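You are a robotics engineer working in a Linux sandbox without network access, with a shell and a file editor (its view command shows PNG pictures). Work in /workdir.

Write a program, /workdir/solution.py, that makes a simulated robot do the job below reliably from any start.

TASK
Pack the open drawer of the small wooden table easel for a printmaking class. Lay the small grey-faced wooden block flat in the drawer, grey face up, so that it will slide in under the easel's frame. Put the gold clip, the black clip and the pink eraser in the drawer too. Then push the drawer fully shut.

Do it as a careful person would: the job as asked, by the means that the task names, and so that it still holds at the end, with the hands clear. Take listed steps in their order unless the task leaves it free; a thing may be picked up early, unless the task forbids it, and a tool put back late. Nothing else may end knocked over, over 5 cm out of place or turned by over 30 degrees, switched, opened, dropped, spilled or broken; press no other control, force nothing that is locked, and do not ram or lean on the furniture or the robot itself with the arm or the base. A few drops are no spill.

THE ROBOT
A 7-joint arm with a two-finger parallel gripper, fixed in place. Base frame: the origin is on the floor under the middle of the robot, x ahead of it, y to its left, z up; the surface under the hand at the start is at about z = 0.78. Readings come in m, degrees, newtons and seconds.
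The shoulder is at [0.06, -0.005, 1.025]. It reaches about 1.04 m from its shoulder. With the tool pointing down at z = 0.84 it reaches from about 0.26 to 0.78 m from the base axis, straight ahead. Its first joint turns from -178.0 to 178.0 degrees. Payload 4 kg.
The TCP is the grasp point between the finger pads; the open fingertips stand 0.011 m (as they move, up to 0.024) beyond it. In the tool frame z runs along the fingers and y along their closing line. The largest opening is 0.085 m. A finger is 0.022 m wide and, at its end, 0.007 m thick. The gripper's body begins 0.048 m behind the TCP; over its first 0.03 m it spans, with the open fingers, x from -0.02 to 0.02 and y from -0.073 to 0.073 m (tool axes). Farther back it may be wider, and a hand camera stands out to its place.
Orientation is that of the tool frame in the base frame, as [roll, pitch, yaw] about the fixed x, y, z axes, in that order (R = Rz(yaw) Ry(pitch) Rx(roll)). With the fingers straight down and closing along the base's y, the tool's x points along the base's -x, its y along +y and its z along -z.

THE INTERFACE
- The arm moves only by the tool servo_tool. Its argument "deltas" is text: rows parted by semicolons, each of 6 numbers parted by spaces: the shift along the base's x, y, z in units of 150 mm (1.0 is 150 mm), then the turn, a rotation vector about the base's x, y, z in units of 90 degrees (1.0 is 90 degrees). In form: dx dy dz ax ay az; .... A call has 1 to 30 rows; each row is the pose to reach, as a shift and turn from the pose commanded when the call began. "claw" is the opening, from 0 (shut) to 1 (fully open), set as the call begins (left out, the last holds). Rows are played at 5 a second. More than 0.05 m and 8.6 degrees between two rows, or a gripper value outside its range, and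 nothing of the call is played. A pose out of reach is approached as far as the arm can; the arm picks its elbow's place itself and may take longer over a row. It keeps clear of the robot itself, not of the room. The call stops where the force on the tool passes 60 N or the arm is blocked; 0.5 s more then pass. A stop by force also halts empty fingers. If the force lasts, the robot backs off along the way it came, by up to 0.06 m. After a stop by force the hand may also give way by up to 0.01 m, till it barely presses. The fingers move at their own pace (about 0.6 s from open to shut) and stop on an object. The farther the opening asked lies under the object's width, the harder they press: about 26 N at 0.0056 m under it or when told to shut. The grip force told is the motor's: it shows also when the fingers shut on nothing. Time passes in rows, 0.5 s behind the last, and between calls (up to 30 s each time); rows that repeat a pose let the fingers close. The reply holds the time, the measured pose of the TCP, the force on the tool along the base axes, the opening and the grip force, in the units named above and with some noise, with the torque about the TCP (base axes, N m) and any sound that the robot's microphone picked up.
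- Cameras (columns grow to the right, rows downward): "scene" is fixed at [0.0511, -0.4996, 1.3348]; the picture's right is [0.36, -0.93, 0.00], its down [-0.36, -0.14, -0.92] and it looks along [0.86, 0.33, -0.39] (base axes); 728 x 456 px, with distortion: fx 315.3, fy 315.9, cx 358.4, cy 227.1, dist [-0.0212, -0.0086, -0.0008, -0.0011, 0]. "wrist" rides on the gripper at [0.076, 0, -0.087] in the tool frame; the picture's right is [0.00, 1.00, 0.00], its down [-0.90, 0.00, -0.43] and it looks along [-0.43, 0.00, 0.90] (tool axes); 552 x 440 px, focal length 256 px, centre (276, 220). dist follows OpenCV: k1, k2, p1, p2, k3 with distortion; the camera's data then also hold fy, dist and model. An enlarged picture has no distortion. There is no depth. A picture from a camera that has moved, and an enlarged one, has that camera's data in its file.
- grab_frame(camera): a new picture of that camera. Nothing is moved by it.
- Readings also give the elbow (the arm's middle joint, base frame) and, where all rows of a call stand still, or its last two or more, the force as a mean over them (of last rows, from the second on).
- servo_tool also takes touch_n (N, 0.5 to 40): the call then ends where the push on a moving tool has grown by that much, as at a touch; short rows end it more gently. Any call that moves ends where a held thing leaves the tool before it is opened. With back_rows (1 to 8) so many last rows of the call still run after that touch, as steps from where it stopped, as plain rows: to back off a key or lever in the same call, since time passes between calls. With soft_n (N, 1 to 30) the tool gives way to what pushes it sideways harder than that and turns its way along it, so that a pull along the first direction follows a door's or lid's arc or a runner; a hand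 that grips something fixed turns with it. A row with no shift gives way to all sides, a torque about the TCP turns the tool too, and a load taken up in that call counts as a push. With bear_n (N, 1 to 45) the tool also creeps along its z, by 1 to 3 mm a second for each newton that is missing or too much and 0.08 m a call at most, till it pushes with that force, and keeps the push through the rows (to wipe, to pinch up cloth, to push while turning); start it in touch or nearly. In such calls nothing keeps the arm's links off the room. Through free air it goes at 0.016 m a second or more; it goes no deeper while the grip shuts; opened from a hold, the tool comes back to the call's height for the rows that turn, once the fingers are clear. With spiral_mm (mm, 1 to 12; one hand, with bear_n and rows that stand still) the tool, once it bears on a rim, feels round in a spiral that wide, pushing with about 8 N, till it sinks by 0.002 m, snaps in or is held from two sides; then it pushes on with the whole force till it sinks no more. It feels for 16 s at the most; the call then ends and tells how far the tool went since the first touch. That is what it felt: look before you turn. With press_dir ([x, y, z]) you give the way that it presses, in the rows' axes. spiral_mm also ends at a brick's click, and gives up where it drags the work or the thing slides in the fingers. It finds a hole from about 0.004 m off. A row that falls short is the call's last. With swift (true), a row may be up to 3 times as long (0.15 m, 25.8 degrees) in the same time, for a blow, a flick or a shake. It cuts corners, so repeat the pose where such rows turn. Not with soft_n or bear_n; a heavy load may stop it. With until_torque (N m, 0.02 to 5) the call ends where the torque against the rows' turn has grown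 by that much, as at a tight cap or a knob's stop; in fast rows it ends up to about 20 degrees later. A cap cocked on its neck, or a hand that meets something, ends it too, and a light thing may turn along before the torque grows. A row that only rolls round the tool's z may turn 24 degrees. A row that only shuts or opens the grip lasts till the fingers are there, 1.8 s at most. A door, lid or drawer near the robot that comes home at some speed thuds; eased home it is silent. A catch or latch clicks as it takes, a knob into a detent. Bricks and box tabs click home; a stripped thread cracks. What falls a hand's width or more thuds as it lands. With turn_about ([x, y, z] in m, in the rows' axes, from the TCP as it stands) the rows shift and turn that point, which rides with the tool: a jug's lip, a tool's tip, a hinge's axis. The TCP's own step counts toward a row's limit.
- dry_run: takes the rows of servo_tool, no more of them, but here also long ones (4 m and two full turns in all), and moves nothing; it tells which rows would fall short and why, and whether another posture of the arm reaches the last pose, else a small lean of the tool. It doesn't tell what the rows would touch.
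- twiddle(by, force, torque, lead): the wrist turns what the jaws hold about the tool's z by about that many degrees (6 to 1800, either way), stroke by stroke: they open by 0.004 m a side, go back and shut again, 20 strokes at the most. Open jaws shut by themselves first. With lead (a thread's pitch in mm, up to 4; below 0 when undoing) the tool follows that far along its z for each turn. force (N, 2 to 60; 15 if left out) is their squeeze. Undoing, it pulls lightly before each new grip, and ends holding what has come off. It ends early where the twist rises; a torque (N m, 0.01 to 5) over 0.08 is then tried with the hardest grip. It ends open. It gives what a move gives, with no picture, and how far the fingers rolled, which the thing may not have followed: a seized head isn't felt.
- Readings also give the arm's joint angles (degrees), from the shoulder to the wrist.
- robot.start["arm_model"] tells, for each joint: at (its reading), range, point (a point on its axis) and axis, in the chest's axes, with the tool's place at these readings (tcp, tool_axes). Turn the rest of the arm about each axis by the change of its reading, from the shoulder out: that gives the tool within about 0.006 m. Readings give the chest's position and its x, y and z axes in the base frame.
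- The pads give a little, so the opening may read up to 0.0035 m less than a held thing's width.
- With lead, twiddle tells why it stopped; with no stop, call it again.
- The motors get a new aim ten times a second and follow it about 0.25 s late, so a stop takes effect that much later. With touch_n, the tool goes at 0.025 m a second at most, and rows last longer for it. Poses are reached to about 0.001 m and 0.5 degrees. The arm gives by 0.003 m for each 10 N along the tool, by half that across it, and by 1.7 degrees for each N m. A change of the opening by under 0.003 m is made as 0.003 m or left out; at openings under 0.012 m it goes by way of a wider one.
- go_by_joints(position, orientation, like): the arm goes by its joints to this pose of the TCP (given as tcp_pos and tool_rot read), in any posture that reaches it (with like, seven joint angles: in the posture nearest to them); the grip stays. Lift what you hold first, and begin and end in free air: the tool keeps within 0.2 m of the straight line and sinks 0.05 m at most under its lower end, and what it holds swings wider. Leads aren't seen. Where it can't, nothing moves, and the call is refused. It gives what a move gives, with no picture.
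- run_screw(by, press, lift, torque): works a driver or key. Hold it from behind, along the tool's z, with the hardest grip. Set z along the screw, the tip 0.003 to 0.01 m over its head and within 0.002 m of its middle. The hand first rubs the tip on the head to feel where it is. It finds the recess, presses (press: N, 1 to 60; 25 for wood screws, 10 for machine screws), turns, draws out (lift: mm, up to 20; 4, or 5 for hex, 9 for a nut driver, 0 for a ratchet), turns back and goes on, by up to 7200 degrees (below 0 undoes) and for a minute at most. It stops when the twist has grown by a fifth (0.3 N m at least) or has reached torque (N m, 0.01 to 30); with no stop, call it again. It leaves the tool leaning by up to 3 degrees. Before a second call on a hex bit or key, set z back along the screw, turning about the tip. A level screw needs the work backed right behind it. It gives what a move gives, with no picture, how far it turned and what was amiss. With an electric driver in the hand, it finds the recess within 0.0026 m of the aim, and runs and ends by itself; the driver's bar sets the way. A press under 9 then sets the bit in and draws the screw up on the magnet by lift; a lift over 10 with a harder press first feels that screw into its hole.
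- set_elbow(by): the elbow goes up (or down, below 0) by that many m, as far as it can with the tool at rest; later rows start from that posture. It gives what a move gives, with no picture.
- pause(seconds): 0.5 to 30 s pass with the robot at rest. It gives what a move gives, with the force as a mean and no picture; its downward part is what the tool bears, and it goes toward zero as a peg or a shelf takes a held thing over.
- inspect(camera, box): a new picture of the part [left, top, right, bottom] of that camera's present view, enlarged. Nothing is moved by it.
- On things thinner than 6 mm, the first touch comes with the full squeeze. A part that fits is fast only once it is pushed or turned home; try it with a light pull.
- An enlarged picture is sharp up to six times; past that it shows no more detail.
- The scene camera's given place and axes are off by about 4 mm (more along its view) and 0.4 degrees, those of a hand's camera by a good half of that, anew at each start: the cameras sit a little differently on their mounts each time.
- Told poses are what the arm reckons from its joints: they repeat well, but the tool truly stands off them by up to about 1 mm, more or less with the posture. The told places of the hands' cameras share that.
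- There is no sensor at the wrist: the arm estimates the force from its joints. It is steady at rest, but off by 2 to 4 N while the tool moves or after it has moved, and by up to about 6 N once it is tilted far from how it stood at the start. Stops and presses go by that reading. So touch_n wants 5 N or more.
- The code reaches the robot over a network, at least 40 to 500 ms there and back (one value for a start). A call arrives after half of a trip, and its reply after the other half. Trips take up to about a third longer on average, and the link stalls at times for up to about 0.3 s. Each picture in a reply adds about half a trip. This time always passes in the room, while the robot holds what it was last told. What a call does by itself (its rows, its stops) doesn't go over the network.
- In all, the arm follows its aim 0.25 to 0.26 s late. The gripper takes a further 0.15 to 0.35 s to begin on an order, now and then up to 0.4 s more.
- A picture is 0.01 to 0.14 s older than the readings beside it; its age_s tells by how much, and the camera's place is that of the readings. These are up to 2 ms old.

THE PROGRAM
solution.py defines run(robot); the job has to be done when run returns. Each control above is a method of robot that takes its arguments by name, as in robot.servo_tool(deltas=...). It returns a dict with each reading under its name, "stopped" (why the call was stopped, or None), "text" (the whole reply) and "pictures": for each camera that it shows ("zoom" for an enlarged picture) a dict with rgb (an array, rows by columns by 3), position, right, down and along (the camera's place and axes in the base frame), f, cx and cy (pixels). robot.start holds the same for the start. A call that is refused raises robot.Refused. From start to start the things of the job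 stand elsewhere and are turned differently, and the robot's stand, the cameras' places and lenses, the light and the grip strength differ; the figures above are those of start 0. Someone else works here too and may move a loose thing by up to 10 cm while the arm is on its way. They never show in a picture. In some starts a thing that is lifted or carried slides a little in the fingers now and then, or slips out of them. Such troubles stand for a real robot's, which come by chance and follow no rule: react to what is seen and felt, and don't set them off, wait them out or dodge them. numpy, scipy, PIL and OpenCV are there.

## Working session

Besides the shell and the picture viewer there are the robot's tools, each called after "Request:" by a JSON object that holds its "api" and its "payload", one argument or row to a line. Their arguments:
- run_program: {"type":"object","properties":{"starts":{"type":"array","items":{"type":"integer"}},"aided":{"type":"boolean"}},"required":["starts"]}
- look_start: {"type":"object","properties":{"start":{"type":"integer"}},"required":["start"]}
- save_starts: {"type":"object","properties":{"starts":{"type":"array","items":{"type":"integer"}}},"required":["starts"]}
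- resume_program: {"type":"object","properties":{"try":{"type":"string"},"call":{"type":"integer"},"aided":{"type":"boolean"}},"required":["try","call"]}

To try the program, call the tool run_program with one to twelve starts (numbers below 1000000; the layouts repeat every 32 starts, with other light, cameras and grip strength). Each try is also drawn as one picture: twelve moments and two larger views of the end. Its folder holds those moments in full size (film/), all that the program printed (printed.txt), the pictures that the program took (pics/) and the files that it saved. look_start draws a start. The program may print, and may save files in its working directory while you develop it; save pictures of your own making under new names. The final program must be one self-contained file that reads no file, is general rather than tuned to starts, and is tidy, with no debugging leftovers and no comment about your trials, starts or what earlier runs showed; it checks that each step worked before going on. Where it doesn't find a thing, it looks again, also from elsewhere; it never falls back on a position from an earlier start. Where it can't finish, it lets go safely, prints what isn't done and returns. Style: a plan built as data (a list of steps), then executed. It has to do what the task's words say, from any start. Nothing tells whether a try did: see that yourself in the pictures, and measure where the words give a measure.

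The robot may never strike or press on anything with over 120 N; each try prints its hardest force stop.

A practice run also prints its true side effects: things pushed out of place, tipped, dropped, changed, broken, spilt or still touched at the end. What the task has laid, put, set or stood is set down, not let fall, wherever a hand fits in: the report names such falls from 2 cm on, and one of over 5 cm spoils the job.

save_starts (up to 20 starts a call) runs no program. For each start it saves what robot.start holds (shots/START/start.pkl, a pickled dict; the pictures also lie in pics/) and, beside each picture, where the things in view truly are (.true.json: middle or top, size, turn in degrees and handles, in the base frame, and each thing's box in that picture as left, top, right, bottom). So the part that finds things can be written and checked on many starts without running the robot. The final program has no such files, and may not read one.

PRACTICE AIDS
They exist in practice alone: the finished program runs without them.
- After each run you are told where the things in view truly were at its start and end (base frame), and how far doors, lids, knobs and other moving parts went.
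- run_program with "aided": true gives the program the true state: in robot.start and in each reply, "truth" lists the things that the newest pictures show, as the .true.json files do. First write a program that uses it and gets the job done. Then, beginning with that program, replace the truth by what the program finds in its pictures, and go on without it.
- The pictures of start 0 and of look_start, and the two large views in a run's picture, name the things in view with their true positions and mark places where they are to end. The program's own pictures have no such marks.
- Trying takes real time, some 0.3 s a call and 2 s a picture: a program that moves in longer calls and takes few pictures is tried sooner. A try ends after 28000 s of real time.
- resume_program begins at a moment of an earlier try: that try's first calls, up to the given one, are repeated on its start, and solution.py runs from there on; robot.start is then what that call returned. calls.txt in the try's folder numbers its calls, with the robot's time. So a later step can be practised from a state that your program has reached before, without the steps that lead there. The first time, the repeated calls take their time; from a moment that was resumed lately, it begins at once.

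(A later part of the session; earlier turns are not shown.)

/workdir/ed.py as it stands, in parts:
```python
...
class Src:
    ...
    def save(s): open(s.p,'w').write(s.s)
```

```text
truly, at the end (base frame, m): lino block middle [0.923, -0.015, 0.8], turned 0.0 degrees; table easel drawer compartment top [0.916, -0.015, 0.791], turned -90.0 degrees; drawing board clip middle [0.906, 0.057, 0.796], turned 90.0 degrees; drawing board clip middle [0.906, -0.087, 0.796], turned 89.0 degrees; eraser middle [0.858, -0.015, 0.797], turned -90.0 degrees; table easel drawer middle [0.92, -0.015, 0.802], slid to 0.0 (shut 0.0, open 0.12); table easel middle [0.915, -0.015, 0.99], turned -90.0 degrees; round brush middle [0.783, 0.231, 0.859], turned 168.0 degrees; canvas panel middle [0.9, -0.003, 1.041], turned -90.0 degrees; sketchbook middle [0.709, -0.288, 0.818], turned -101.0 degrees; art book middle [0.704, -0.286, 0.803], turned -103.0 degrees; round brush middle [0.793, 0.239, 0.855], turned 159.0 degrees; brush cup middle [0.805, 0.22, 0.826], turned 180.0 degrees; sketchbook middle [0.707, -0.285, 0.786], turned -101.0 degrees; board clip jaw middle [0.913, 0.057, 0.801], turned to -0.0 degrees (shut 0.0, open 28.0); round brush middle [0.806, 0.24, 0.851], turned 168.0 degrees
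truly, parts that move: table easel drawer slides from 0 (shut) to 120 (open) mm: 110 at the start, 0 to 110 on the way, 0 at the end; desk second upper drawer slides from 0 (shut) to 336 (open) mm: 0 at the start, 0 to 0 on the way, 0 at the end; board clip jaw turns from 0 (shut) to 28 (open) degrees: -0 at the start, -0 to -0 on the way, -0 at the end; board clip jaw turns from 0 (shut) to 28 (open) degrees: -0 at the start, -0 to -0 on the way, -0 at the end; desk first upper drawer slides from 0 (shut) to 336 (open) mm: 0 at the start, 0 to 0 on the way, 0 at the end; board clip jaw turns from 0 (shut) to 28 (open) degrees: -0 at the start, -0 to -0 on the way, -0 at the end; desk first lower drawer slides from 0 (shut) to 336 (open) mm: 0 at the start, 0 to 0 on the way, 0 at the end; desk second lower drawer slides from 0 (shut) to 336 (open) mm: 0 at the start, 0 to 0 on the way, 0 at the end
Done: get the arm and the camera ready
Done: find the things
Done: measure the drawer
Done: lay the block flat in the drawer
Done: put the gold clip in the drawer
Done: put the black clip in the drawer
The eraser is not where it was; trying again
Done: put the eraser in the drawer
Done: check that everything is in the drawer
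Done: push the drawer shut

start 27: the program ran to its end; ended at 339 s after 156 calls; force stops 0; side effects: none; picture: runs/021_start27/film.png
truly, at the start (base frame, m): lino block middle [0.564, 0.17, 0.789], turned -149.0 degrees; table easel drawer compartment top [0.805, -0.015, 0.791], turned -90.0 degrees; drawing board clip middle [0.514, 0.68, 0.785], turned -13.0 degrees; drawing board clip middle [0.332, 0.168, 0.785], turned 158.0 degrees; eraser middle [0.309, -0.048, 0.786], turned 158.0 degrees; table easel drawer middle [0.809, -0.015, 0.802], slid to 0.11 (shut 0.0, open 0.12); board clip jaw middle [0.334, 0.174, 0.791], turned to -0.0 degrees (shut 0.0, open 28.0); sketchbook middle [0.709, -0.288, 0.818], turned -101.0 degrees; art book middle [0.704, -0.286, 0.803], turned -103.0 degrees; canvas panel middle [0.899, -0.003, 1.041], turned -90.0 degrees; desk second upper drawer middle [0.435, -0.318, 0.717], slid to 0.0 (shut 0.0, open 0.336); sketchbook middle [0.707, -0.286, 0.786], turned -101.0 degrees
truly, at the end (base frame, m): lino block middle [0.922, -0.016, 0.8], turned 180.0 degrees; table easel drawer compartment top [0.915, -0.015, 0.791], turned -90.0 degrees; drawing board clip middle [0.878, 0.056, 0.796], turned -90.0 degrees; drawing board clip middle [0.879, -0.088, 0.796], turned -90.0 degrees; eraser middle [0.852, -0.015, 0.797], turned 90.0 degrees; table easel drawer middle [0.919, -0.015, 0.802], slid to 0.0 (shut 0.0, open 0.12); round brush middle [0.8, 0.196, 0.855], turned -179.0 degrees; round brush middle [0.782, 0.211, 0.861], turned 145.0 degrees; board clip jaw middle [0.871, 0.056, 0.801], turned to -0.0 degrees (shut 0.0, open 28.0); round brush middle [0.793, 0.202, 0.852],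 turned -169.0 degrees; board clip jaw middle [0.872, -0.088, 0.801], turned to -0.0 degrees (shut 0.0, open 28.0); table easel middle [0.914, -0.015, 0.99], turned -90.0 degrees; round brush middle [0.783, 0.231, 0.859], turned 168.0 degrees; canvas panel middle [0.899, -0.003, 1.041], turned -90.0 degrees; round brush middle [0.823, 0.207, 0.854], turned 162.0 degrees; sketchbook middle [0.709, -0.288, 0.818], turned -101.0 degrees
truly, parts that move: table easel drawer slides from 0 (shut) to 120 (open) mm: 110 at the start, -0 to 110 on the way, 0 at the end; board clip jaw turns from 0 (shut) to 28 (open) degrees: -0 at the start, -0 to -0 on the way, -0 at the end; desk second upper drawer slides from 0 (shut) to 336 (open) mm: 0 at the start, 0 to 0 on the way, 0 at the end; desk first upper drawer slides from 0 (shut) to 336 (open) mm: 0 at the start, 0 to 0 on the way, 0 at the end; board clip jaw turns from 0 (shut) to 28 (open) degrees: -0 at the start, -0 to -0 on the way, -0 at the end; board clip jaw turns from 0 (shut) to 28 (open) degrees: -0 at the start, -0 to -0 on the way, -0 at the end; desk first lower drawer slides from 0 (shut) to 336 (open) mm: 0 at the start, 0 to 0 on the way, 0 at the end; desk second lower drawer slides from 0 (shut) to 336 (open) mm: 0 at the start, 0 to 0 on the way, 0 at the end
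Done: get the arm and the camera ready
Done: find the things
Done: measure the drawer
Done: lay the block flat in the drawer
Done: put the gold clip in the drawer
The black clip has slid in the fingers; trying again
Done: put the black clip in the drawer
Done: put the eraser in the drawer
Done: check that everything is in the drawer
Done: push the drawer shut

start 28: the program ran to its end; ended at 291 s after 120 calls; force stops 0; side effects: none; picture: runs/021_start28/film.png
truly, at the start (base frame, m): lino block middle [0.558, 0.082, 0.789], turned -74.0 degrees; table easel drawer compartment top [0.805, 0.035, 0.791], turned -90.0 degrees; drawing board clip middle [0.527, 0.522, 0.785], turned 98.0 degrees; drawing board clip middle [0.346, 0.562, 0.785], turned -147.0 degrees; eraser middle [0.307, -0.129, 0.786], turned 147.0 degrees; table easel drawer middle [0.809, 0.035, 0.802], slid to 0.11 (shut 0.0, open 0.12); desk second upper drawer middle [0.435, -0.268, 0.717], slid to 0.0 (shut 0.0, open 0.336); sketchbook middle [0.709, -0.238, 0.818], turned -101.0 degrees; art book middle [0.704, -0.236, 0.803], turned -103.0 degrees; sketchbook middle [0.707, -0.235, 0.786], turned -101.0 degrees; desk second lower drawer middle [0.435, -0.268, 0.652], slid to 0.0 (shut 0.0, open 0.336); pochade box clasp middle [0.797, -0.401, 0.845], turned to -0.0 degrees (shut 0.0, open 90.0)
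truly, at the end (base frame, m): lino block middle [0.925, 0.035, 0.8], turned 180.0 degrees; table easel drawer compartment top [0.916, 0.035, 0.791], turned -90.0 degrees; drawing board clip middle [0.906, 0.107, 0.796], turned 90.0 degrees; drawing board clip middle [0.909, -0.037, 0.796], turned 89.0 degrees; eraser middle [0.86, 0.035, 0.797], turned 90.0 degrees; table easel drawer middle [0.92, 0.035, 0.802], slid to 0.0 (shut 0.0, open 0.12); round brush middle [0.782, 0.261, 0.861], turned 145.0 degrees; round brush middle [0.8, 0.246, 0.855], turned -179.0 degrees; table easel middle [0.915, 0.035, 0.99], turned -90.0 degrees; round brush middle [0.783, 0.281, 0.859], turned 168.0 degrees; canvas panel middle [0.9, 0.047, 1.041], turned -90.0 degrees; sketchbook middle [0.709, -0.238, 0.818], turned -101.0 degrees; round brush middle [0.822, 0.257, 0.854], turned 162.0 degrees; art book middle [0.704, -0.236, 0.803], turned -103.0 degrees; round brush middle [0.793, 0.289, 0.855], turned 159.0 degrees; brush cup middle [0.805, 0.27, 0.826], turned 180.0 degrees
truly, parts that move: table easel drawer slides from 0 (shut) to 120 (open) mm: 110 at the start, -0 to 110 on the way, 0 at the end; desk second upper drawer slides from 0 (shut) to 336 (open) mm: 0 at the start, 0 to 0 on the way, 0 at the end; desk second lower drawer slides from 0 (shut) to 336 (open) mm: 0 at the start, 0 to 0 on the way, 0 at the end; pochade box clasp turns from 0 (shut) to 90 (open) degrees: -0 at the start, -0 to -0 on the way, -0 at the end; board clip jaw turns from 0 (shut) to 28 (open) degrees: -0 at the start, -0 to -0 on the way, -0 at the end; board clip jaw turns from 0 (shut) to 28 (open) degrees: -0 at the start, -0 to -0 on the way, -0 at the end; desk first upper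 drawer slides from 0 (shut) to 336 (open) mm: 0 at the start, 0 to 0 on the way, 0 at the end; desk first lower drawer slides from 0 (shut) to 336 (open) mm: 0 at the start, 0 to 0 on the way, 0 at the end
Done: get the arm and the camera ready
Done: find the things
Done: measure the drawer
Done: lay the block flat in the drawer
Done: put the gold clip in the drawer
Done: put the black clip in the drawer
Done: put the eraser in the drawer
Done: check that everything is in the drawer
Done: push the drawer shut

start 29: the program ran to its end; ended at 302 s after 133 calls; force stops 0; side effects: none; picture: runs/021_start29/film.png
truly, at the start (base frame, m): lino block middle [0.513, 0.226, 0.789], turned -10.0 degrees; table easel drawer compartment top [0.855, 0.035, 0.791], turned -90.0 degrees; drawing board clip middle [0.435, 0.403, 0.785], turned 21.0 degrees; drawing board clip middle [0.559, 0.32, 0.785], turned 116.0 degrees; eraser middle [0.476, -0.071, 0.786], turned 50.0 degrees; table easel drawer middle [0.859, 0.035, 0.802], slid to 0.11 (shut 0.0, open 0.12)
truly, at the end (base frame, m): lino block middle [0.972, 0.034, 0.8], turned 0.0 degrees; table easel drawer compartment top [0.965, 0.035, 0.791], turned -90.0 degrees; drawing board clip middle [0.931, 0.104, 0.796], turned -91.0 degrees; drawing board clip middle [0.956, -0.038, 0.796], turned 90.0 degrees; eraser middle [0.906, 0.034, 0.797], turned 89.0 degrees; table easel drawer middle [0.969, 0.035, 0.802], slid to 0.0 (shut 0.0, open 0.12); round brush middle [0.832, 0.261, 0.861], turned 145.0 degrees; round brush middle [0.85, 0.245, 0.855], turned -179.0 degrees; round brush middle [0.843, 0.252, 0.852], turned -169.0 degrees; board clip jaw middle [0.925,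 0.104, 0.801], turned to -0.0 degrees (shut 0.0, open 28.0); table easel middle [0.964, 0.035, 0.99], turned -90.0 degrees; round brush middle [0.833, 0.281, 0.859], turned 168.0 degrees; canvas panel middle [0.949, 0.047, 1.041], turned -90.0 degrees; round brush middle [0.873, 0.257, 0.854], turned 162.0 degrees; sketchbook middle [0.759, -0.238, 0.818], turned -101.0 degrees; art book middle [0.754, -0.236, 0.803], turned -103.0 degrees
truly, parts that move: table easel drawer slides from 0 (shut) to 120 (open) mm: 110 at the start, -0 to 110 on the way, 0 at the end; board clip jaw turns from 0 (shut) to 28 (open) degrees: -0 at the start, -0 to -0 on the way, -0 at the end; board clip jaw turns from 0 (shut) to 28 (open) degrees: -0 at the start, -0 to -0 on the way, -0 at the end; board clip jaw turns from 0 (shut) to 28 (open) degrees: -0 at the start, -0 to -0 on the way, -0 at the end; desk first upper drawer slides from 0 (shut) to 336 (open) mm: 0 at the start, 0 to 0 on the way, 0 at the end; desk second upper drawer slides from 0 (shut) to 336 (open) mm: 0 at the start, 0 to 0 on the way, 0 at the end; desk second lower drawer slides from 0 (shut) to 336 (open) mm: 0 at the start, 0 to 0 on the way, 0 at the end; pochade box clasp turns from 0 (shut) to 90 (open) degrees: -0 at the start, -0 to -0 on the way, -0 at the end
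Done: get the arm and the camera ready
Done: find the things
Done: measure the drawer
Done: lay the block flat in the drawer
Done: put the gold clip in the drawer
Done: put the black clip in the drawer
The eraser is not where it was; trying again
Done: put the eraser in the drawer
Done: check that everything is in the drawer
Done: push the drawer shut

start 30: the program ran to its end; ended at 252 s after 121 calls; force stops 0; side effects: none; picture: runs/021_start30/film.png
truly, at the start (base frame, m): lino block middle [0.572, -0.02, 0.789], turned -22.0 degrees; table easel drawer compartment top [0.805, -0.015, 0.791], turned -90.0 degrees; drawing board clip middle [0.502, 0.626, 0.785], turned -31.0 degrees; drawing board clip middle [0.495, 0.472, 0.785], turned -84.0 degrees; eraser middle [0.442, -0.465, 0.786], turned 89.0 degrees; table easel drawer middle [0.809, -0.015, 0.802], slid to 0.11 (shut 0.0, open 0.12); round brush middle [0.782, 0.211, 0.861], turned 145.0 degrees; round brush middle [0.783, 0.231, 0.859], turned 168.0 degrees; round brush middle [0.793, 0.202, 0.852], turned -169.0 degrees; round brush middle [0.8, 0.195, 0.855], turned -179.0 degrees
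truly, at the end (base frame, m): lino block middle [0.922, -0.017, 0.8], turned 0.0 degrees; table easel drawer compartment top [0.915, -0.015, 0.791], turned -90.0 degrees; drawing board clip middle [0.881, 0.055, 0.796], turned -90.0 degrees; drawing board clip middle [0.879, -0.088, 0.796], turned -90.0 degrees; eraser middle [0.857, -0.016, 0.797], turned 90.0 degrees; table easel drawer middle [0.919, -0.015, 0.802], slid to 0.0 (shut 0.0, open 0.12); round brush middle [0.782, 0.211, 0.861], turned 145.0 degrees; round brush middle [0.8, 0.196, 0.855], turned -179.0 degrees; round brush middle [0.793, 0.202, 0.852], turned -169.0 degrees; board clip jaw middle [0.873, -0.088, 0.801], turned to -0.0 degrees (shut 0.0, open 28.0); board clip jaw middle [0.875, 0.055, 0.801], turned to -0.0 degrees (shut 0.0, open 28.0); table easel middle [0.914, -0.015, 0.99], turned -90.0 degrees; round brush middle [0.783, 0.231, 0.859], turned 168.0 degrees; canvas panel middle [0.899, -0.003, 1.041], turned -90.0 degrees; sketchbook middle [0.709, -0.288, 0.818], turned -101.0 degrees; round brush middle [0.823, 0.207, 0.854], turned 162.0 degrees
truly, parts that move: table easel drawer slides from 0 (shut) to 120 (open) mm: 110 at the start, -0 to 110 on the way, 0 at the end; board clip jaw turns from 0 (shut) to 28 (open) degrees: -0 at the start, -0 to -0 on the way, -0 at the end; board clip jaw turns from 0 (shut) to 28 (open) degrees: -0 at the start, -0 to -0 on the way, -0 at the end; desk first upper drawer slides from 0 (shut) to 336 (open) mm: 0 at the start, 0 to 0 on the way, 0 at the end; desk first lower drawer slides from 0 (shut) to 336 (open) mm: 0 at the start, 0 to 0 on the way, 0 at the end; board clip jaw turns from 0 (shut) to 28 (open) degrees: -0 at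 the start, -0 to -0 on the way, -0 at the end; desk second upper drawer slides from 0 (shut) to 336 (open) mm: 0 at the start, 0 to 0 on the way, 0 at the end; desk second lower drawer slides from 0 (shut) to 336 (open) mm: 0 at the start, 0 to 0 on the way, 0 at the end
Done: get the arm and the camera ready
Done: find the things
Done: measure the drawer
Done: lay the block flat in the drawer
Done: put the gold clip in the drawer
Done: put the black clip in the drawer
Done: put the eraser in the drawer
Done: check that everything is in the drawer
Done: push the drawer shut

start 31: the program ran to its end; ended at 286 s after 132 calls; force stops 0; side effects: none; picture: runs/021_start31/film.png
truly, at the start (base frame, m): lino block middle [0.638, 0.071, 0.789], turned -57.0 degrees; table easel drawer compartment top [0.855, -0.065, 0.791], turned -90.0 degrees; drawing board clip middle [0.654, 0.269, 0.785], turned -19.0 degrees; drawing board clip middle [0.368, 0.267, 0.785], turned 95.0 degrees; eraser middle [0.533, -0.338, 0.786], turned 171.0 degrees; table easel drawer middle [0.859, -0.065, 0.802], slid to 0.11 (shut 0.0, open 0.12); board clip jaw middle [0.374, 0.268, 0.791], turned to -0.0 degrees (shut 0.0, open 28.0)
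truly, at the end (base frame, m): lino block middle [0.972, -0.065, 0.8], turned 0.0 degrees; table easel drawer compartment top [0.965, -0.065, 0.791], turned -90.0 degrees; drawing board clip middle [0.955, -0.137, 0.796], turned 90.0 degrees; eraser middle [0.907, -0.065, 0.797], turned -90.0 degrees; table easel drawer middle [0.969, -0.065, 0.802], slid to 0.0 (shut 0.0, open 0.12); board clip jaw middle [0.92, 0.007, 0.801], turned to -0.0 degrees (shut 0.0, open 28.0); round brush middle [0.832, 0.161, 0.861], turned 145.0 degrees; table easel middle [0.965, -0.065, 0.99], turned -90.0 degrees; round brush middle [0.833, 0.181, 0.859], turned 168.0 degrees; canvas panel middle [0.949, -0.053, 1.041], turned -90.0 degrees; sketchbook middle [0.759, -0.338, 0.818], turned -101.0 degrees; art book middle [0.754, -0.336, 0.803], turned -103.0 degrees; brush cup middle [0.855, 0.17, 0.826], turned 180.0 degrees; sketchbook middle [0.757, -0.336, 0.786], turned -101.0 degrees; board clip jaw middle [0.962, -0.137, 0.801], turned to -0.0 degrees (shut 0.0, open 28.0); round brush middle [0.856, 0.19, 0.851], turned 168.0 degrees
truly, parts that move: table easel drawer slides from 0 (shut) to 120 (open) mm: 110 at the start, -0 to 110 on the way, 0 at the end; board clip jaw turns from 0 (shut) to 28 (open) degrees: -0 at the start, -0 to -0 on the way, -0 at the end; board clip jaw turns from 0 (shut) to 28 (open) degrees: -0 at the start, -0 to -0 on the way, -0 at the end; board clip jaw turns from 0 (shut) to 28 (open) degrees: -0 at the start, -0 to -0 on the way, -0 at the end; desk first upper drawer slides from 0 (shut) to 336 (open) mm: 0 at the start, 0 to 0 on the way, 0 at the end; desk first lower drawer slides from 0 (shut) to 336 (open) mm: 0 at the start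, 0 to 0 on the way, 0 at the end; desk second upper drawer slides from 0 (shut) to 336 (open) mm: 0 at the start, 0 to 0 on the way, 0 at the end; desk second lower drawer slides from 0 (shut) to 336 (open) mm: 0 at the start, 0 to 0 on the way, 0 at the end
Done: get the arm and the camera ready
Done: find the things
Done: measure the drawer
Done: lay the block flat in the drawer
Done: put the gold clip in the drawer
Done: put the black clip in the drawer
Done: put the eraser in the drawer
Done: check that everything is in the drawer
Done: push the drawer shut
```

View /workdir/runs/021_start21/film.png

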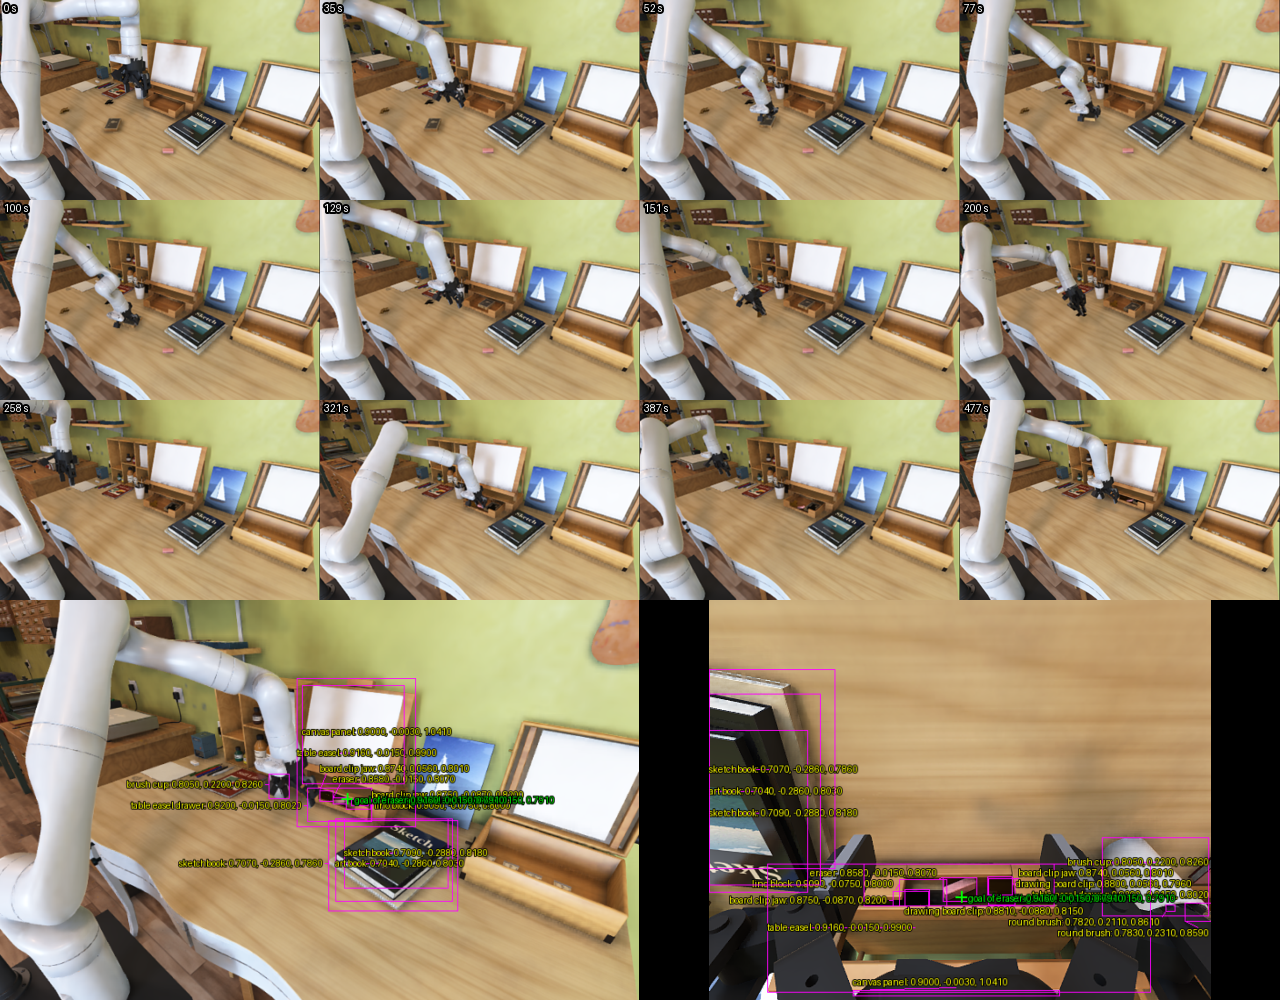

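```bash
cd /workdir/runs/021_start21 && ls . film pics | head -150 && cut -c1-170 calls.txt | head -130
```

```text
.:
calls.txt
film
film.png
pics
printed.txt
solution.py

film:
00_0s.png
01_35s.png
02_52s.png
03_77s.png
04_100s.png
05_129s.png
06_151s.png
07_200s.png
08_258s.png
09_321s.png
10_387s.png
11_477s.png

pics:
000_scene.json
000_scene.png
000_wrist.json
000_wrist.png
004_wrist.json
004_wrist.png
007_wrist.json
007_wrist.png
010_wrist.json
010_wrist.png
014_wrist.json
014_wrist.png
019_wrist.json
019_wrist.png
022_wrist.json
022_wrist.png
026_wrist.json
026_wrist.png
035_wrist.json
035_wrist.png
039_wrist.json
039_wrist.png
041_wrist.json
041_wrist.png
045_wrist.json
045_wrist.png
056_wrist.json
056_wrist.png
060_wrist.json
060_wrist.png
062_wrist.json
062_wrist.png
067_wrist.json
067_wrist.png
074_wrist.json
074_wrist.png
083_wrist.json
083_wrist.png
089_wrist.json
089_wrist.png
091_wrist.json
091_wrist.png
094_wrist.json
094_wrist.png
103_wrist.json
103_wrist.png
112_wrist.json
112_wrist.png
117_wrist.json
117_wrist.png
119_wrist.json
119_wrist.png
122_wrist.json
122_wrist.png
130_wrist.json
130_wrist.png
139_wrist.json
139_wrist.png
142_wrist.json
142_wrist.png
144_wrist.json
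144_wrist.png
148_wrist.json
148_wrist.png
152_wrist.json
152_wrist.png
154_wrist.json
154_wrist.png
157_wrist.json
157_wrist.png
159_wrist.json
159_wrist.png
161_wrist.json
161_wrist.png
164_wrist.json
164_wrist.png
166_wrist.json
166_wrist.png
168_wrist.json
168_wrist.png
170_wrist.json
170_wrist.png
174_wrist.json
174_wrist.png
176_wrist.json
176_wrist.png
179_wrist.json
179_wrist.png
187_wrist.json
187_wrist.png
195_wrist.json
195_wrist.png
199_wrist.json
199_wrist.png
201_wrist.json
201_wrist.png
204_wrist.json
204_wrist.png
208_wrist.json
208_wrist.png
211_wrist.json
211_wrist.png
214_wrist.json
214_wrist.png
216_wrist.json
216_wrist.png
218_wrist.json
218_wrist.png
220_wrist.json
220_wrist.png
222_wrist.json
222_wrist.png
224_wrist.json
224_wrist.png
227_wrist.json
227_wrist.png
229_wrist.json
229_wrist.png
232_wrist.json
232_wrist.png
235_wrist.json
235_wrist.png
238_wrist.json
238_wrist.png
240_wrist.json
240_wrist.png
242_wrist.json
1 1.6 s servo_tool
2 13.5 s go_by_joints
3 13.6 s grab_frame
4 15.5 s servo_tool
5 16.4 s go_by_joints
6 16.5 s grab_frame
7 23.4 s go_by_joints
8 23.6 s grab_frame
9 29.5 s go_by_joints
10 31.3 s servo_tool
11 31.4 s grab_frame
12 33.5 s servo_tool
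13 35.1 s servo_tool
14 39.0 s go_by_joints
15 39.1 s grab_frame
16 40.7 s servo_tool
17 40.8 s grab_frame
18 44.2 s servo_tool
19 46.4 s servo_tool
20 46.5 s grab_frame
21 48.5 s servo_tool
22 50.5 s servo_tool
23 51.9 s servo_tool
24 53.1 s servo_tool
25 55.6 s servo_tool
26 59.9 s go_by_joints
27 60.0 s grab_frame
28 62.1 s servo_tool
29 66.2 s go_by_joints
30 66.3 s grab_frame
31 67.9 s servo_tool
32 68.0 s grab_frame
33 71.2 s servo_tool
34 73.2 s servo_tool
35 73.4 s grab_frame
36 75.3 s servo_tool
37 76.8 s servo_tool
38 78.0 s servo_tool
39 78.8 s servo_tool
40 80.3 s servo_tool
41 81.5 s servo_tool
42 84.1 s servo_tool
43 87.5 s go_by_joints
44 87.6 s grab_frame
45 89.7 s servo_tool
46 92.9 s go_by_joints
47 93.0 s grab_frame
48 94.6 s servo_tool
49 94.7 s grab_frame
50 97.9 s servo_tool
51 100.1 s servo_tool
52 100.2 s grab_frame
53 102.2 s servo_tool
54 103.6 s servo_tool
55 104.7 s servo_tool
56 105.7 s servo_tool
57 108.0 s servo_tool
58 108.3 s grab_frame
59 115.0 s servo_tool
60 117.0 s servo_tool
61 119.4 s servo_tool
62 121.5 s servo_tool
63 123.1 s servo_tool
64 124.7 s servo_tool
65 124.8 s grab_frame
66 127.1 s servo_tool
67 129.1 s servo_tool
68 136.2 s go_by_joints
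69 136.4 s grab_frame
70 137.9 s servo_tool
71 138.1 s grab_frame
72 141.2 s servo_tool
73 143.3 s servo_tool
74 143.4 s grab_frame
75 145.4 s servo_tool
76 149.2 s servo_tool
77 151.2 s servo_tool
78 153.3 s servo_tool
79 155.9 s set_elbow
80 158.9 s servo_tool
81 159.1 s grab_frame
82 165.8 s servo_tool
83 167.8 s servo_tool
84 170.7 s servo_tool
85 172.7 s servo_tool
86 174.3 s servo_tool
87 176.0 s servo_tool
88 176.1 s grab_frame
89 178.5 s servo_tool
90 180.5 s servo_tool
91 187.8 s go_by_joints
92 188.0 s grab_frame
93 189.6 s servo_tool
94 189.7 s grab_frame
95 192.9 s servo_tool
96 195.1 s servo_tool
97 195.2 s grab_frame
98 197.2 s servo_tool
99 200.2 s servo_tool
100 202.4 s servo_tool
101 204.6 s servo_tool
102 207.1 s set_elbow
103 210.2 s servo_tool
104 210.3 s grab_frame
105 217.1 s servo_tool
106 218.9 s servo_tool
107 221.1 s servo_tool
108 222.6 s servo_tool
109 224.4 s servo_tool
110 226.0 s servo_tool
111 227.4 s servo_tool
112 227.6 s grab_frame
113 231.5 s servo_tool
114 231.6 s grab_frame
115 235.5 s servo_tool
116 235.6 s grab_frame
117 239.1 s servo_tool
118 241.6 s servo_tool
119 243.5 s go_by_joints
120 243.7 s grab_frame
121 246.3 s servo_tool
122 248.9 s go_by_joints
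123 249.0 s grab_frame
124 254.1 s go_by_joints
125 254.2 s grab_frame
126 258.4 s go_by_joints
127 258.5 s grab_frame
128 264.6 s go_by_joints
129 264.8 s grab_frame
130 269.4 s go_by_joints
```

```bash
cd /workdir && python3 -c "
from PIL import Image, ImageDraw
ids=[74,83,103,112,130,139,142,144,187,195,204,208]
W,H=552,440
im=Image.new('RGB',(W*3,H*4))
for k,i in enumerate(ids):
    p=Image.open(f'runs/021_start21/pics/{i:03d}_wrist.png').convert('RGB')
    ImageDraw.Draw(p).text((5,5),str(i),fill=(255,0,0))
    im.paste(p,((k%3)*W,(k//3)*H))
im.save('v/m.png')
"; sed -n 130,226p runs/021_start21/calls.txt | tr '\n' ';'; ls runs/021_start21/pics | tail -30 | grep png
```

```text
130 269.4 s go_by_joints;131 269.5 s grab_frame;132 272.2 s go_by_joints;133 272.4 s grab_frame;134 277.1 s go_by_joints;135 277.2 s grab_frame;136 280.8 s go_by_joints;137 280.9 s grab_frame;138 283.7 s go_by_joints;139 283.8 s grab_frame;140 286.9 s servo_tool;141 290.6 s go_by_joints;142 290.7 s grab_frame;143 292.3 s servo_tool;144 292.4 s grab_frame;145 295.9 s servo_tool;146 297.9 s servo_tool;147 298.1 s grab_frame;148 300.0 s servo_tool;149 301.8 s servo_tool;150 304.5 s servo_tool;151 307.1 s servo_tool;152 310.7 s set_elbow;153 313.8 s servo_tool;154 313.9 s grab_frame;155 317.8 s servo_tool;156 319.9 s servo_tool;157 321.3 s servo_tool;158 323.4 s servo_tool;159 325.0 s servo_tool;160 326.4 s servo_tool;161 326.5 s grab_frame;162 328.8 s servo_tool;163 330.8 s go_by_joints;164 332.9 s servo_tool;165 333.0 s grab_frame;166 337.7 s servo_tool;167 337.8 s grab_frame;168 344.4 s servo_tool;169 344.5 s grab_frame;170 349.6 s servo_tool;171 351.6 s servo_tool;172 353.5 s go_by_joints;173 353.7 s grab_frame;174 356.7 s servo_tool;175 359.2 s go_by_joints;176 359.3 s grab_frame;177 365.0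 s go_by_joints;178 365.1 s grab_frame;179 368.6 s go_by_joints;180 368.7 s grab_frame;181 374.2 s go_by_joints;182 374.3 s grab_frame;183 377.4 s go_by_joints;184 377.5 s grab_frame;185 379.7 s go_by_joints;186 379.9 s grab_frame;187 384.1 s go_by_joints;188 384.2 s grab_frame;189 387.1 s go_by_joints;190 387.2 s grab_frame;191 390.9 s go_by_joints;192 391.1 s grab_frame;193 393.3 s servo_tool;194 398.5 s go_by_joints;195 398.6 s grab_frame;196 401.4 s servo_tool;197 403.9 s go_by_joints;198 404.0 s grab_frame;199 410.0 s go_by_joints;200 410.1 s grab_frame;201 414.3 s go_by_joints;202 414.4 s grab_frame;203 421.6 s go_by_joints;204 421.7 s grab_frame;205 426.1 s go_by_joints;206 426.2 s grab_frame;207 428.9 s go_by_joints;208 429.1 s grab_frame;209 433.7 s go_by_joints;210 433.8 s grab_frame;211 437.4 s go_by_joints;212 437.5 s grab_frame;213 440.3 s go_by_joints;214 440.5 s grab_frame;215 447.6 s go_by_joints;216 450.0 s servo_tool;217 452.3 s servo_tool;218 455.1 s servo_tool;219 461.8 s servo_tool;220 467.4 s servo_tool;221 468.6 s servo_tool;222 470.4 s servo_tool;223 472.9 s servo_tool;224 475.2 s servo_tool;225 475.4 s grab_frame;226 477.1 s servo_tool;222_wrist.png
224_wrist.png
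227_wrist.png
229_wrist.png
232_wrist.png
235_wrist.png
238_wrist.png
240_wrist.png
242_wrist.png
244_wrist.png
246_wrist.png
249_wrist.png
251_wrist.png
253_wrist.png
265_wrist.png
```

View /workdir/v/m.png

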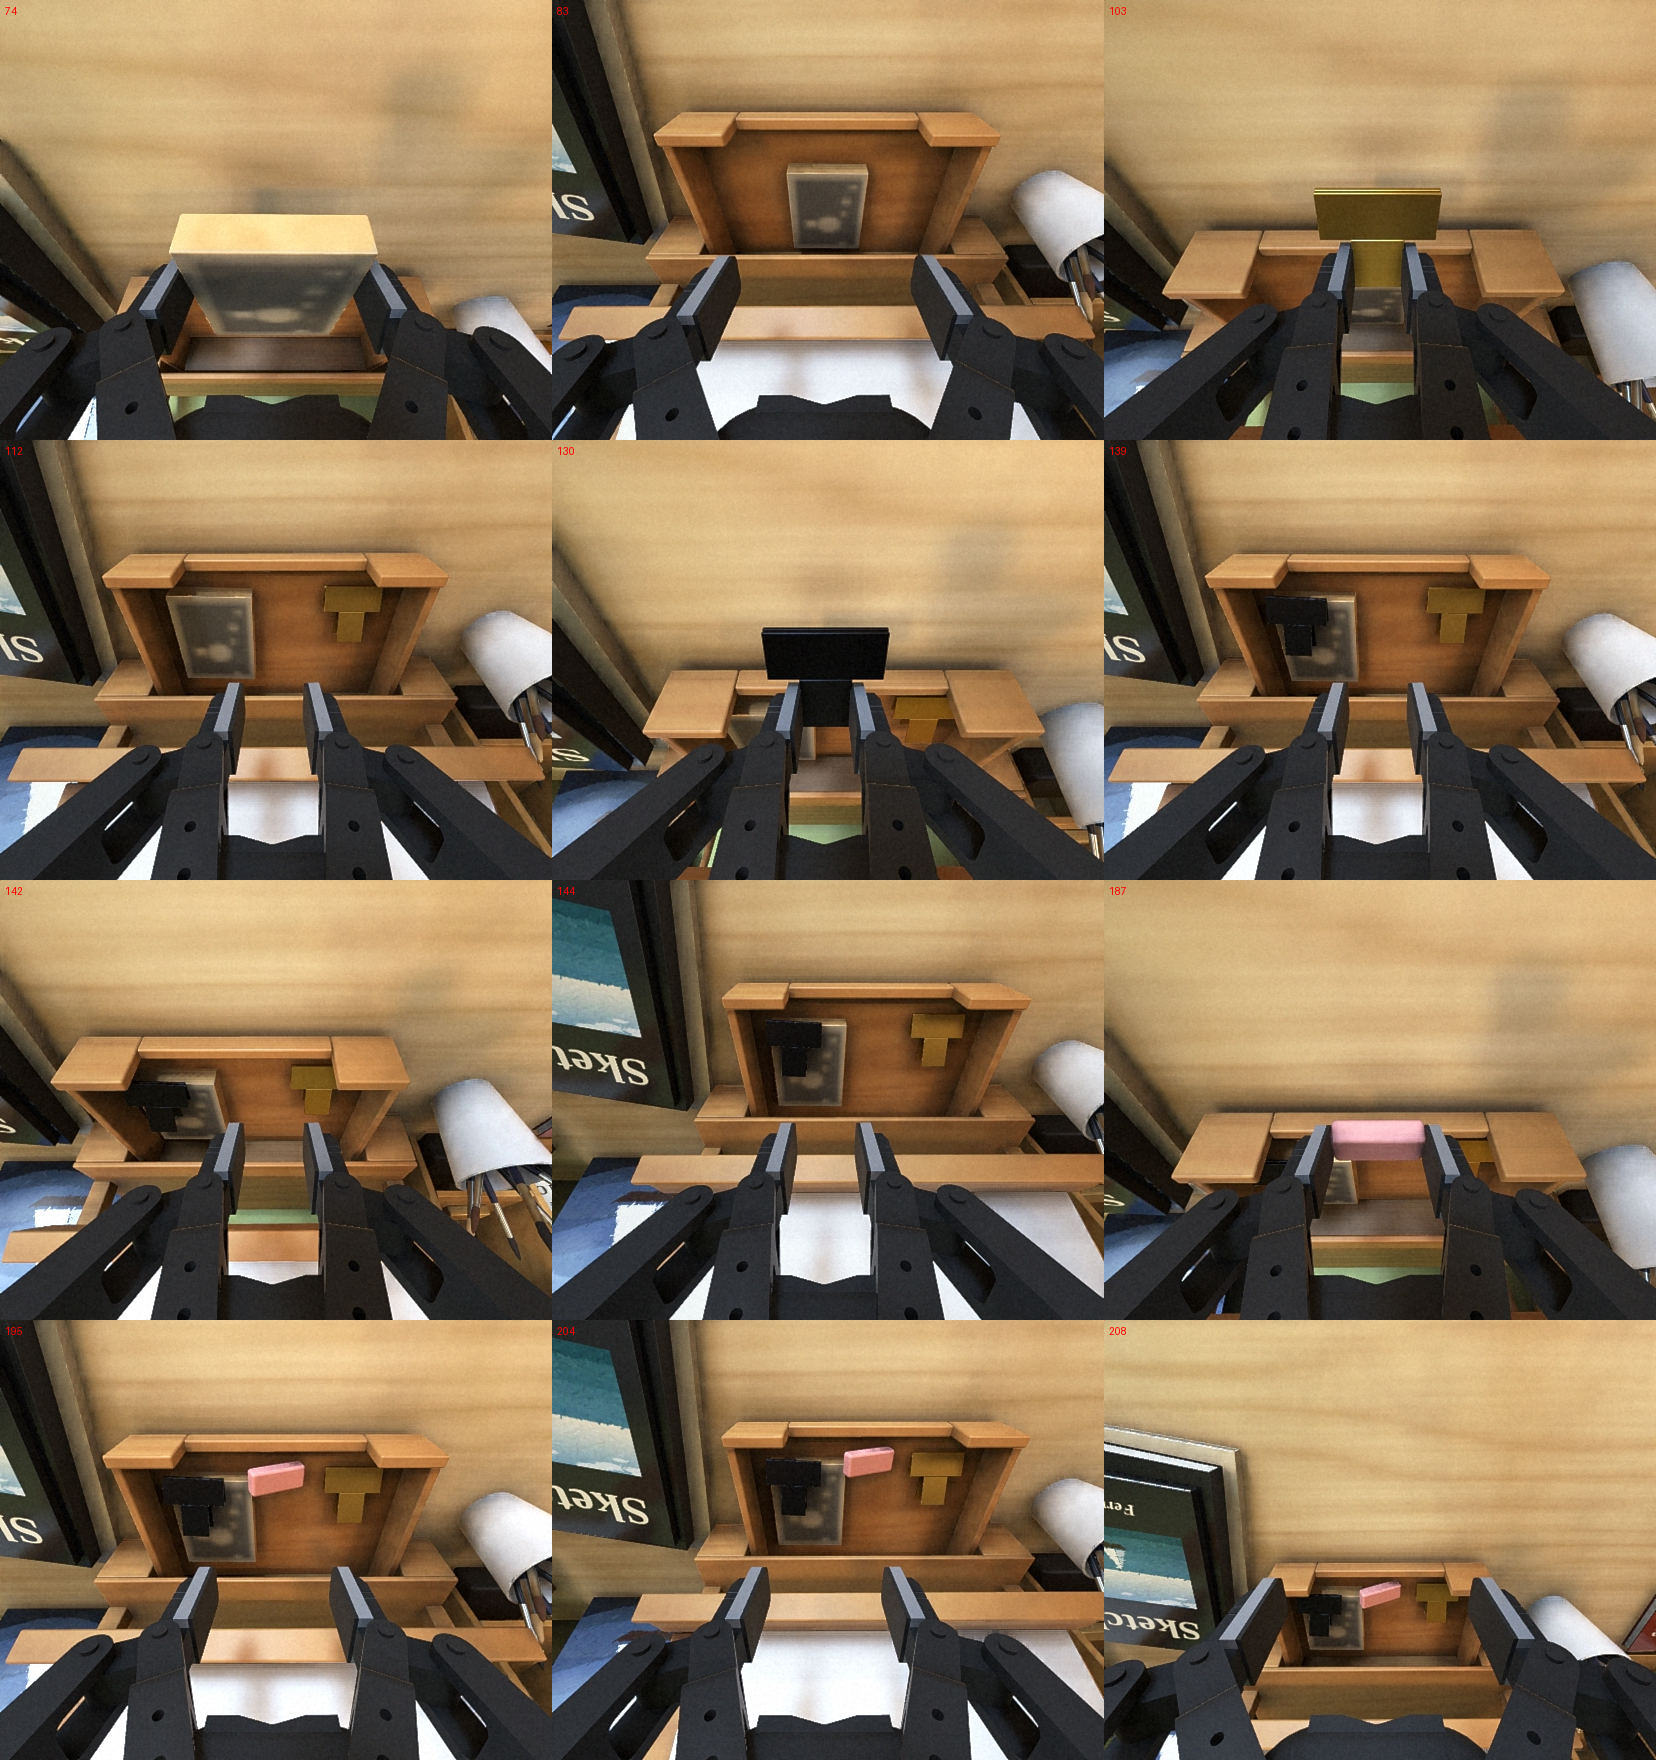

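```bash
cd /workdir && cp -r src src_v4 && cat build.sh ed.py devhook.py x_c.py; cat runs/021_start21/pics/139_wrist.json | head -40
```

```text
#!/bin/bash
cd /workdir; cat src/*.py > solution.py
if [ "$1" != final ]; then cat devhook.py $2 >> solution.py; fi
python3 -c "import ast;ast.parse(open('solution.py').read())"
import re
class Src:
    def __init__(s,p): s.p='/workdir/src/'+p; s.s=open(s.p).read()
    def rep(s,a,b):
        assert s.s.count(a)==1,(s.s.count(a),a)
        s.s=s.s.replace(a,b)
    def repf(s,name,new):
        m=re.search(r'    def %s\(self.*?(?=\n    def |\n    # -----|\n\n\n|\n    @|\Z)'%name,s.s,re.S);assert m,name
        s.s=s.s[:m.start()]+new.strip('\n')+('\n' if m.group().endswith('\n') else '')+s.s[m.end():]
    def save(s): open(s.p,'w').write(s.s)


# ==== DEV HOOKS ====
import pickle as _pk, time as _tm
np.set_printoptions(precision=4, suppress=True, linewidth=200)
_LOG=[]; _T={}
def _truth(r):
    for o in r.get('truth',[]) or []:
        _T.setdefault('last',{})
    if r.get('truth'): _T['now']=r['truth']; _track(r['truth'])
def _p(F): return '(%.4f %.4f %.4f y%.1f s%.1f)'%(*F[:3,3],heading(F),slope(F))
def _tr(th):
    o=_T.get('fresh',{}).get(th.name)
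    return o and (o['centre'],o['yaw'],o['tilt'])
_FALLBACK=False
def _track(truth):
    P=_T.setdefault('pos',{})
    clips=[o for o in truth if o['name']=='drawing board clip']
    for o in truth:
        if o['name']=='lino block': P['block']=o
        if o['name']=='eraser': P['eraser']=o
    if len(clips)==2: P['gold clip'],P['black clip']=clips
    elif len(clips)==1:
        j=_T.get('job'); o=clips[0]
        d={k:np.linalg.norm(np.subtract(P[k]['centre'],o['centre'])) if k in P else 0.12 for k in ('gold clip','black clip')}
        k=min(d,key=d.get)
        if d[k]>0.003 and j is not None and _T.get('cur') in d: k=_T['cur']
        P[k]=o
    _T['fresh']={k:o for k,o in P.items() if any(o is t for t in truth)}
def _true_frame(thing):
    o=_T.get('fresh',{}).get(thing.name)
    if o is None or o['tilt']>1: return None
    h={'block':.0092,'eraser':.006}.get(thing.name,.005)
    z=o['centre'][2]-h
    for lv in (.78,.791,.81):
        if abs(z-lv)<.002: z=lv
    return pose(*o['centre'][:2],z,yaw=o['yaw']-(90 if 'clip' in thing.name else 0))
_pack=Job.pack
def pack(self,thing):
    _T['cur']=thing.name; _pack(self,thing)
Job.pack=pack
PLAN=[(a,pack if b is _pack else b,c) for a,b,c in PLAN]
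_note=Arm.note
def by_joints(self, goal, joints):
    angles = Rotation.from_matrix(goal[:3, :3]).as_euler("xyz", degrees=True)
    try:
        reply = self.robot.go_by_joints(position=goal[:3, 3].tolist(), orientation=angles.tolist(), like=joints.tolist())
    except self.robot.Refused as e:
        print('   REFUSED',_p(goal),np.round(joints),e)
        return False
    return self.note(reply, goal)
Arm.by_joints=by_joints
def note(self,reply,goal):
    ok=_note(self,reply,goal); sh,tu=difference(goal,self.tool)
    print('   mv t=%.0f %s err %.1fmm %.1fd w=%.4f F=%s q=%s %s'%(reply['clock'],_p(goal)[:22]+')',1000*np.linalg.norm(sh),np.linalg.norm(tu),reply['gripper_width'],reply['ft_force'],np.round(reply['joint angles']).astype(int).tolist(),
        '' if ok else 'NOT'), *[l for l in reply['text'].split('\n') if not l.startswith(('mean force','clock','tcp_pos','tool_rot','ft_','gripper_w','finger_f','joint','elbow','chest'))])
    return ok
Arm.note=note
def look(self, mask_hand=True):
    r=self.arm.robot.grab_frame(camera="wrist"); _truth(r); picture=r["pictures"]["wrist"]
    tool = self.frame_of(picture) @ self.to_tool
    import sys
    who=sys._getframe(1).f_code.co_name
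    j=_T['job']
    _LOG.append(dict(pic={k:(cv2.imencode('.png',v)[1] if k=='rgb' else v) for k,v in picture.items()},tool=tool,opening=self.arm.opening,err=self.mount_error,who=who,truth=r.get('truth'),fresh=dict(_T.get('fresh',{})),cur=_T.get('cur'),drawer=j.drawer,case=j.case,
        hold=(j.hold.thing.name,j.hold.frame.copy(),j.hold.grip.width) if j.hold else None, inside={},table={t.name:s.frame for t,s in j.known.items()},up=sys._getframe(2).f_code.co_name))
    print('  look',len(_LOG)-1,who)
    return View(picture, tool, self.arm.opening if mask_hand else None, self.mount_error)
Camera.look=look
_find=View.find
def find(self,thing,grid,*a):
    t0=_tm.process_time();r=_find(self,thing,grid,*a)
    print('  find',thing.name,(_p(r.frame),float(round(r.score,2))) if r else None,_tr(thing),'%.1fs'%(_tm.process_time()-t0))
    return r
View.find=find
_spot=Job.spot
def spot(self,view,thing,grid):
    r=_spot(self,view,thing,grid);t=_true_frame(thing)
    print('  spot',thing.name,(_p(r.frame),float(round(r.score,2))) if r else None,_tr(thing))
    if t is not None and np.linalg.norm(grid.reshape(-1,3)[:,:2]-t[:2,3],axis=1).min()<0.006:
        sc=self.screens(thing);f,e,sh=view.fit(thing.shapes[0],t,(.004,.004,0,0,0,3),screens=sc)
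        if sh>0.9 and np.linalg.norm(view.eye-t[:3,3])<0.3 and (r is None or np.linalg.norm(r.frame[:3,3]-f[:3,3])>0.006):
            print('  FALLBACK',len(_LOG)-1,thing.name,round(e,2),np.round(view.colour_shares(thing,thing.shapes[0],f,sc),2),'instead of',r and _p(r.frame))
            pass
    return r
Job.spot=spot
def _holderr(s):
    o=_T['fresh'].get(s.hold.thing.name)
    if not o: return None
    h={'block':.0092,'eraser':.006}.get(s.hold.thing.name,.005);F=s.arm.tool@s.hold.frame
    d=pose(yaw=180-heading(s.arm.tool))[:3,:3]@(np.array(o['centre'])-apply(F,[0,0,h]))
    return 'd=%s tilt %d (%.0f)'%(np.round(d*1000).astype(int),o['tilt'],slope(F))
def _wrapm(name,after):
    f=getattr(Job,name)
    def g(self,*a,**k):
        r=None
        try:
            r=f(self,*a,**k); return r
        finally:
            try: print('  '+name,after(self,r,*a))
            except Exception as e: print('  '+name,'-')
    setattr(Job,name,g)
_wrapm('see_hold',lambda s,r,*a:(s.hold.thing.name,round(r.score,2),_holderr(s)))
_wrapm('view_drawer',lambda s,r,*a:(_p(s.drawer),round(s.gap(),4),s.drawer_in_doubt,[(o['handles'],o['now']) for o in _T.get('now',[]) if o['name']=='table easel drawer']))
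_wrapm('choose_spot',lambda s,r:((r@s.hold.tips)[:3,3],'gap',float(round(s.gap(),4))))
_wrapm('choose_grasp',lambda s,r,*a:r and (r[0].width,r[0].opening,np.round(Rotation.from_matrix(r[1][:3,:3]).as_euler('xyz',degrees=True))))
_wrapm('choose_nudge',lambda s,r,*a:r and (_p(s.local(r[0])),r[1]))
_wrapm('look_by_lip',lambda s,r,*a:r and (_p(r.frame),r.score,_tr(a[0])))
_wrapm('push',lambda s,r,*a:s.gap())
_wrapm('shut',lambda s,r,*a:s.gap())
PLAN=[(a,getattr(Job,'shut') if b.__name__=='shut' else b,c) for a,b,c in PLAN]
_init=Job.__init__
def init(self,robot):
    _truth(robot.start); _init(self,robot); _T['job']=self
Job.__init__=init
_run=run
def run(robot):
    import io,contextlib,traceback
    buf=io.StringIO()
    try:
        with contextlib.redirect_stdout(buf): _run(robot)
    finally:
        _pk.dump(_LOG,open('log.pkl','wb')); open('log.txt','w').write(buf.getvalue())
        for l in buf.getvalue().split('\n'):
            if l and 'slipped out' not in l and (not l.startswith((' ','Done')) or 'FALLBACK' in l or l.startswith('Done: push')): print(l[:110])
# provoke: each small thing is dropped several times while it crosses the lip
_dropped={};_ml=Job.move_load
TRIES=30
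def ml(self,*goals,**o):
    import sys
    th=self.hold.thing
    if sys._getframe(1).f_code.co_name=='lay' and len(goals)==3 and _dropped.get(th,0)<(2 if th is WOOD_BLOCK else 3):
        _dropped[th]=_dropped.get(th,0)+1
        u=_T['rng'].uniform(*{'block':(-.05,.03),'eraser':(-.012,.01)}.get(th.name,(-.022,.014)))
        c=self.local(self.arm.aim@self.hold.frame)[0,3]
        self.arm.glide(shifted(self.arm.aim,x=u-c),step=.005)
        self.arm.set_jaws(min(.085,self.hold.grip.width+.012));self.arm.glide(shifted(self.arm.aim,z=.03));self.arm.set_jaws(0)
        print('provoked drop',th.name,round(u,3))
        self.check_hold()
    return _ml(self,*goals,**o)
Job.move_load=ml
def setvar(self): _T['rng']=np.random.default_rng(int(self.known[WOOD_BLOCK].frame[0,3]*1e6))
PLAN.insert(3,('var',setvar,()))
{"position": [0.64, -0.0175, 1.0142], "right": [-0.0019, 1.0, -0.0023], "down": [0.7626, 0.003, 0.6469], "along": [0.6469, -0.0005, -0.7626], "f": 256.1, "cx": 276.0, "cy": 220.0, "age_s": 0.098}
```

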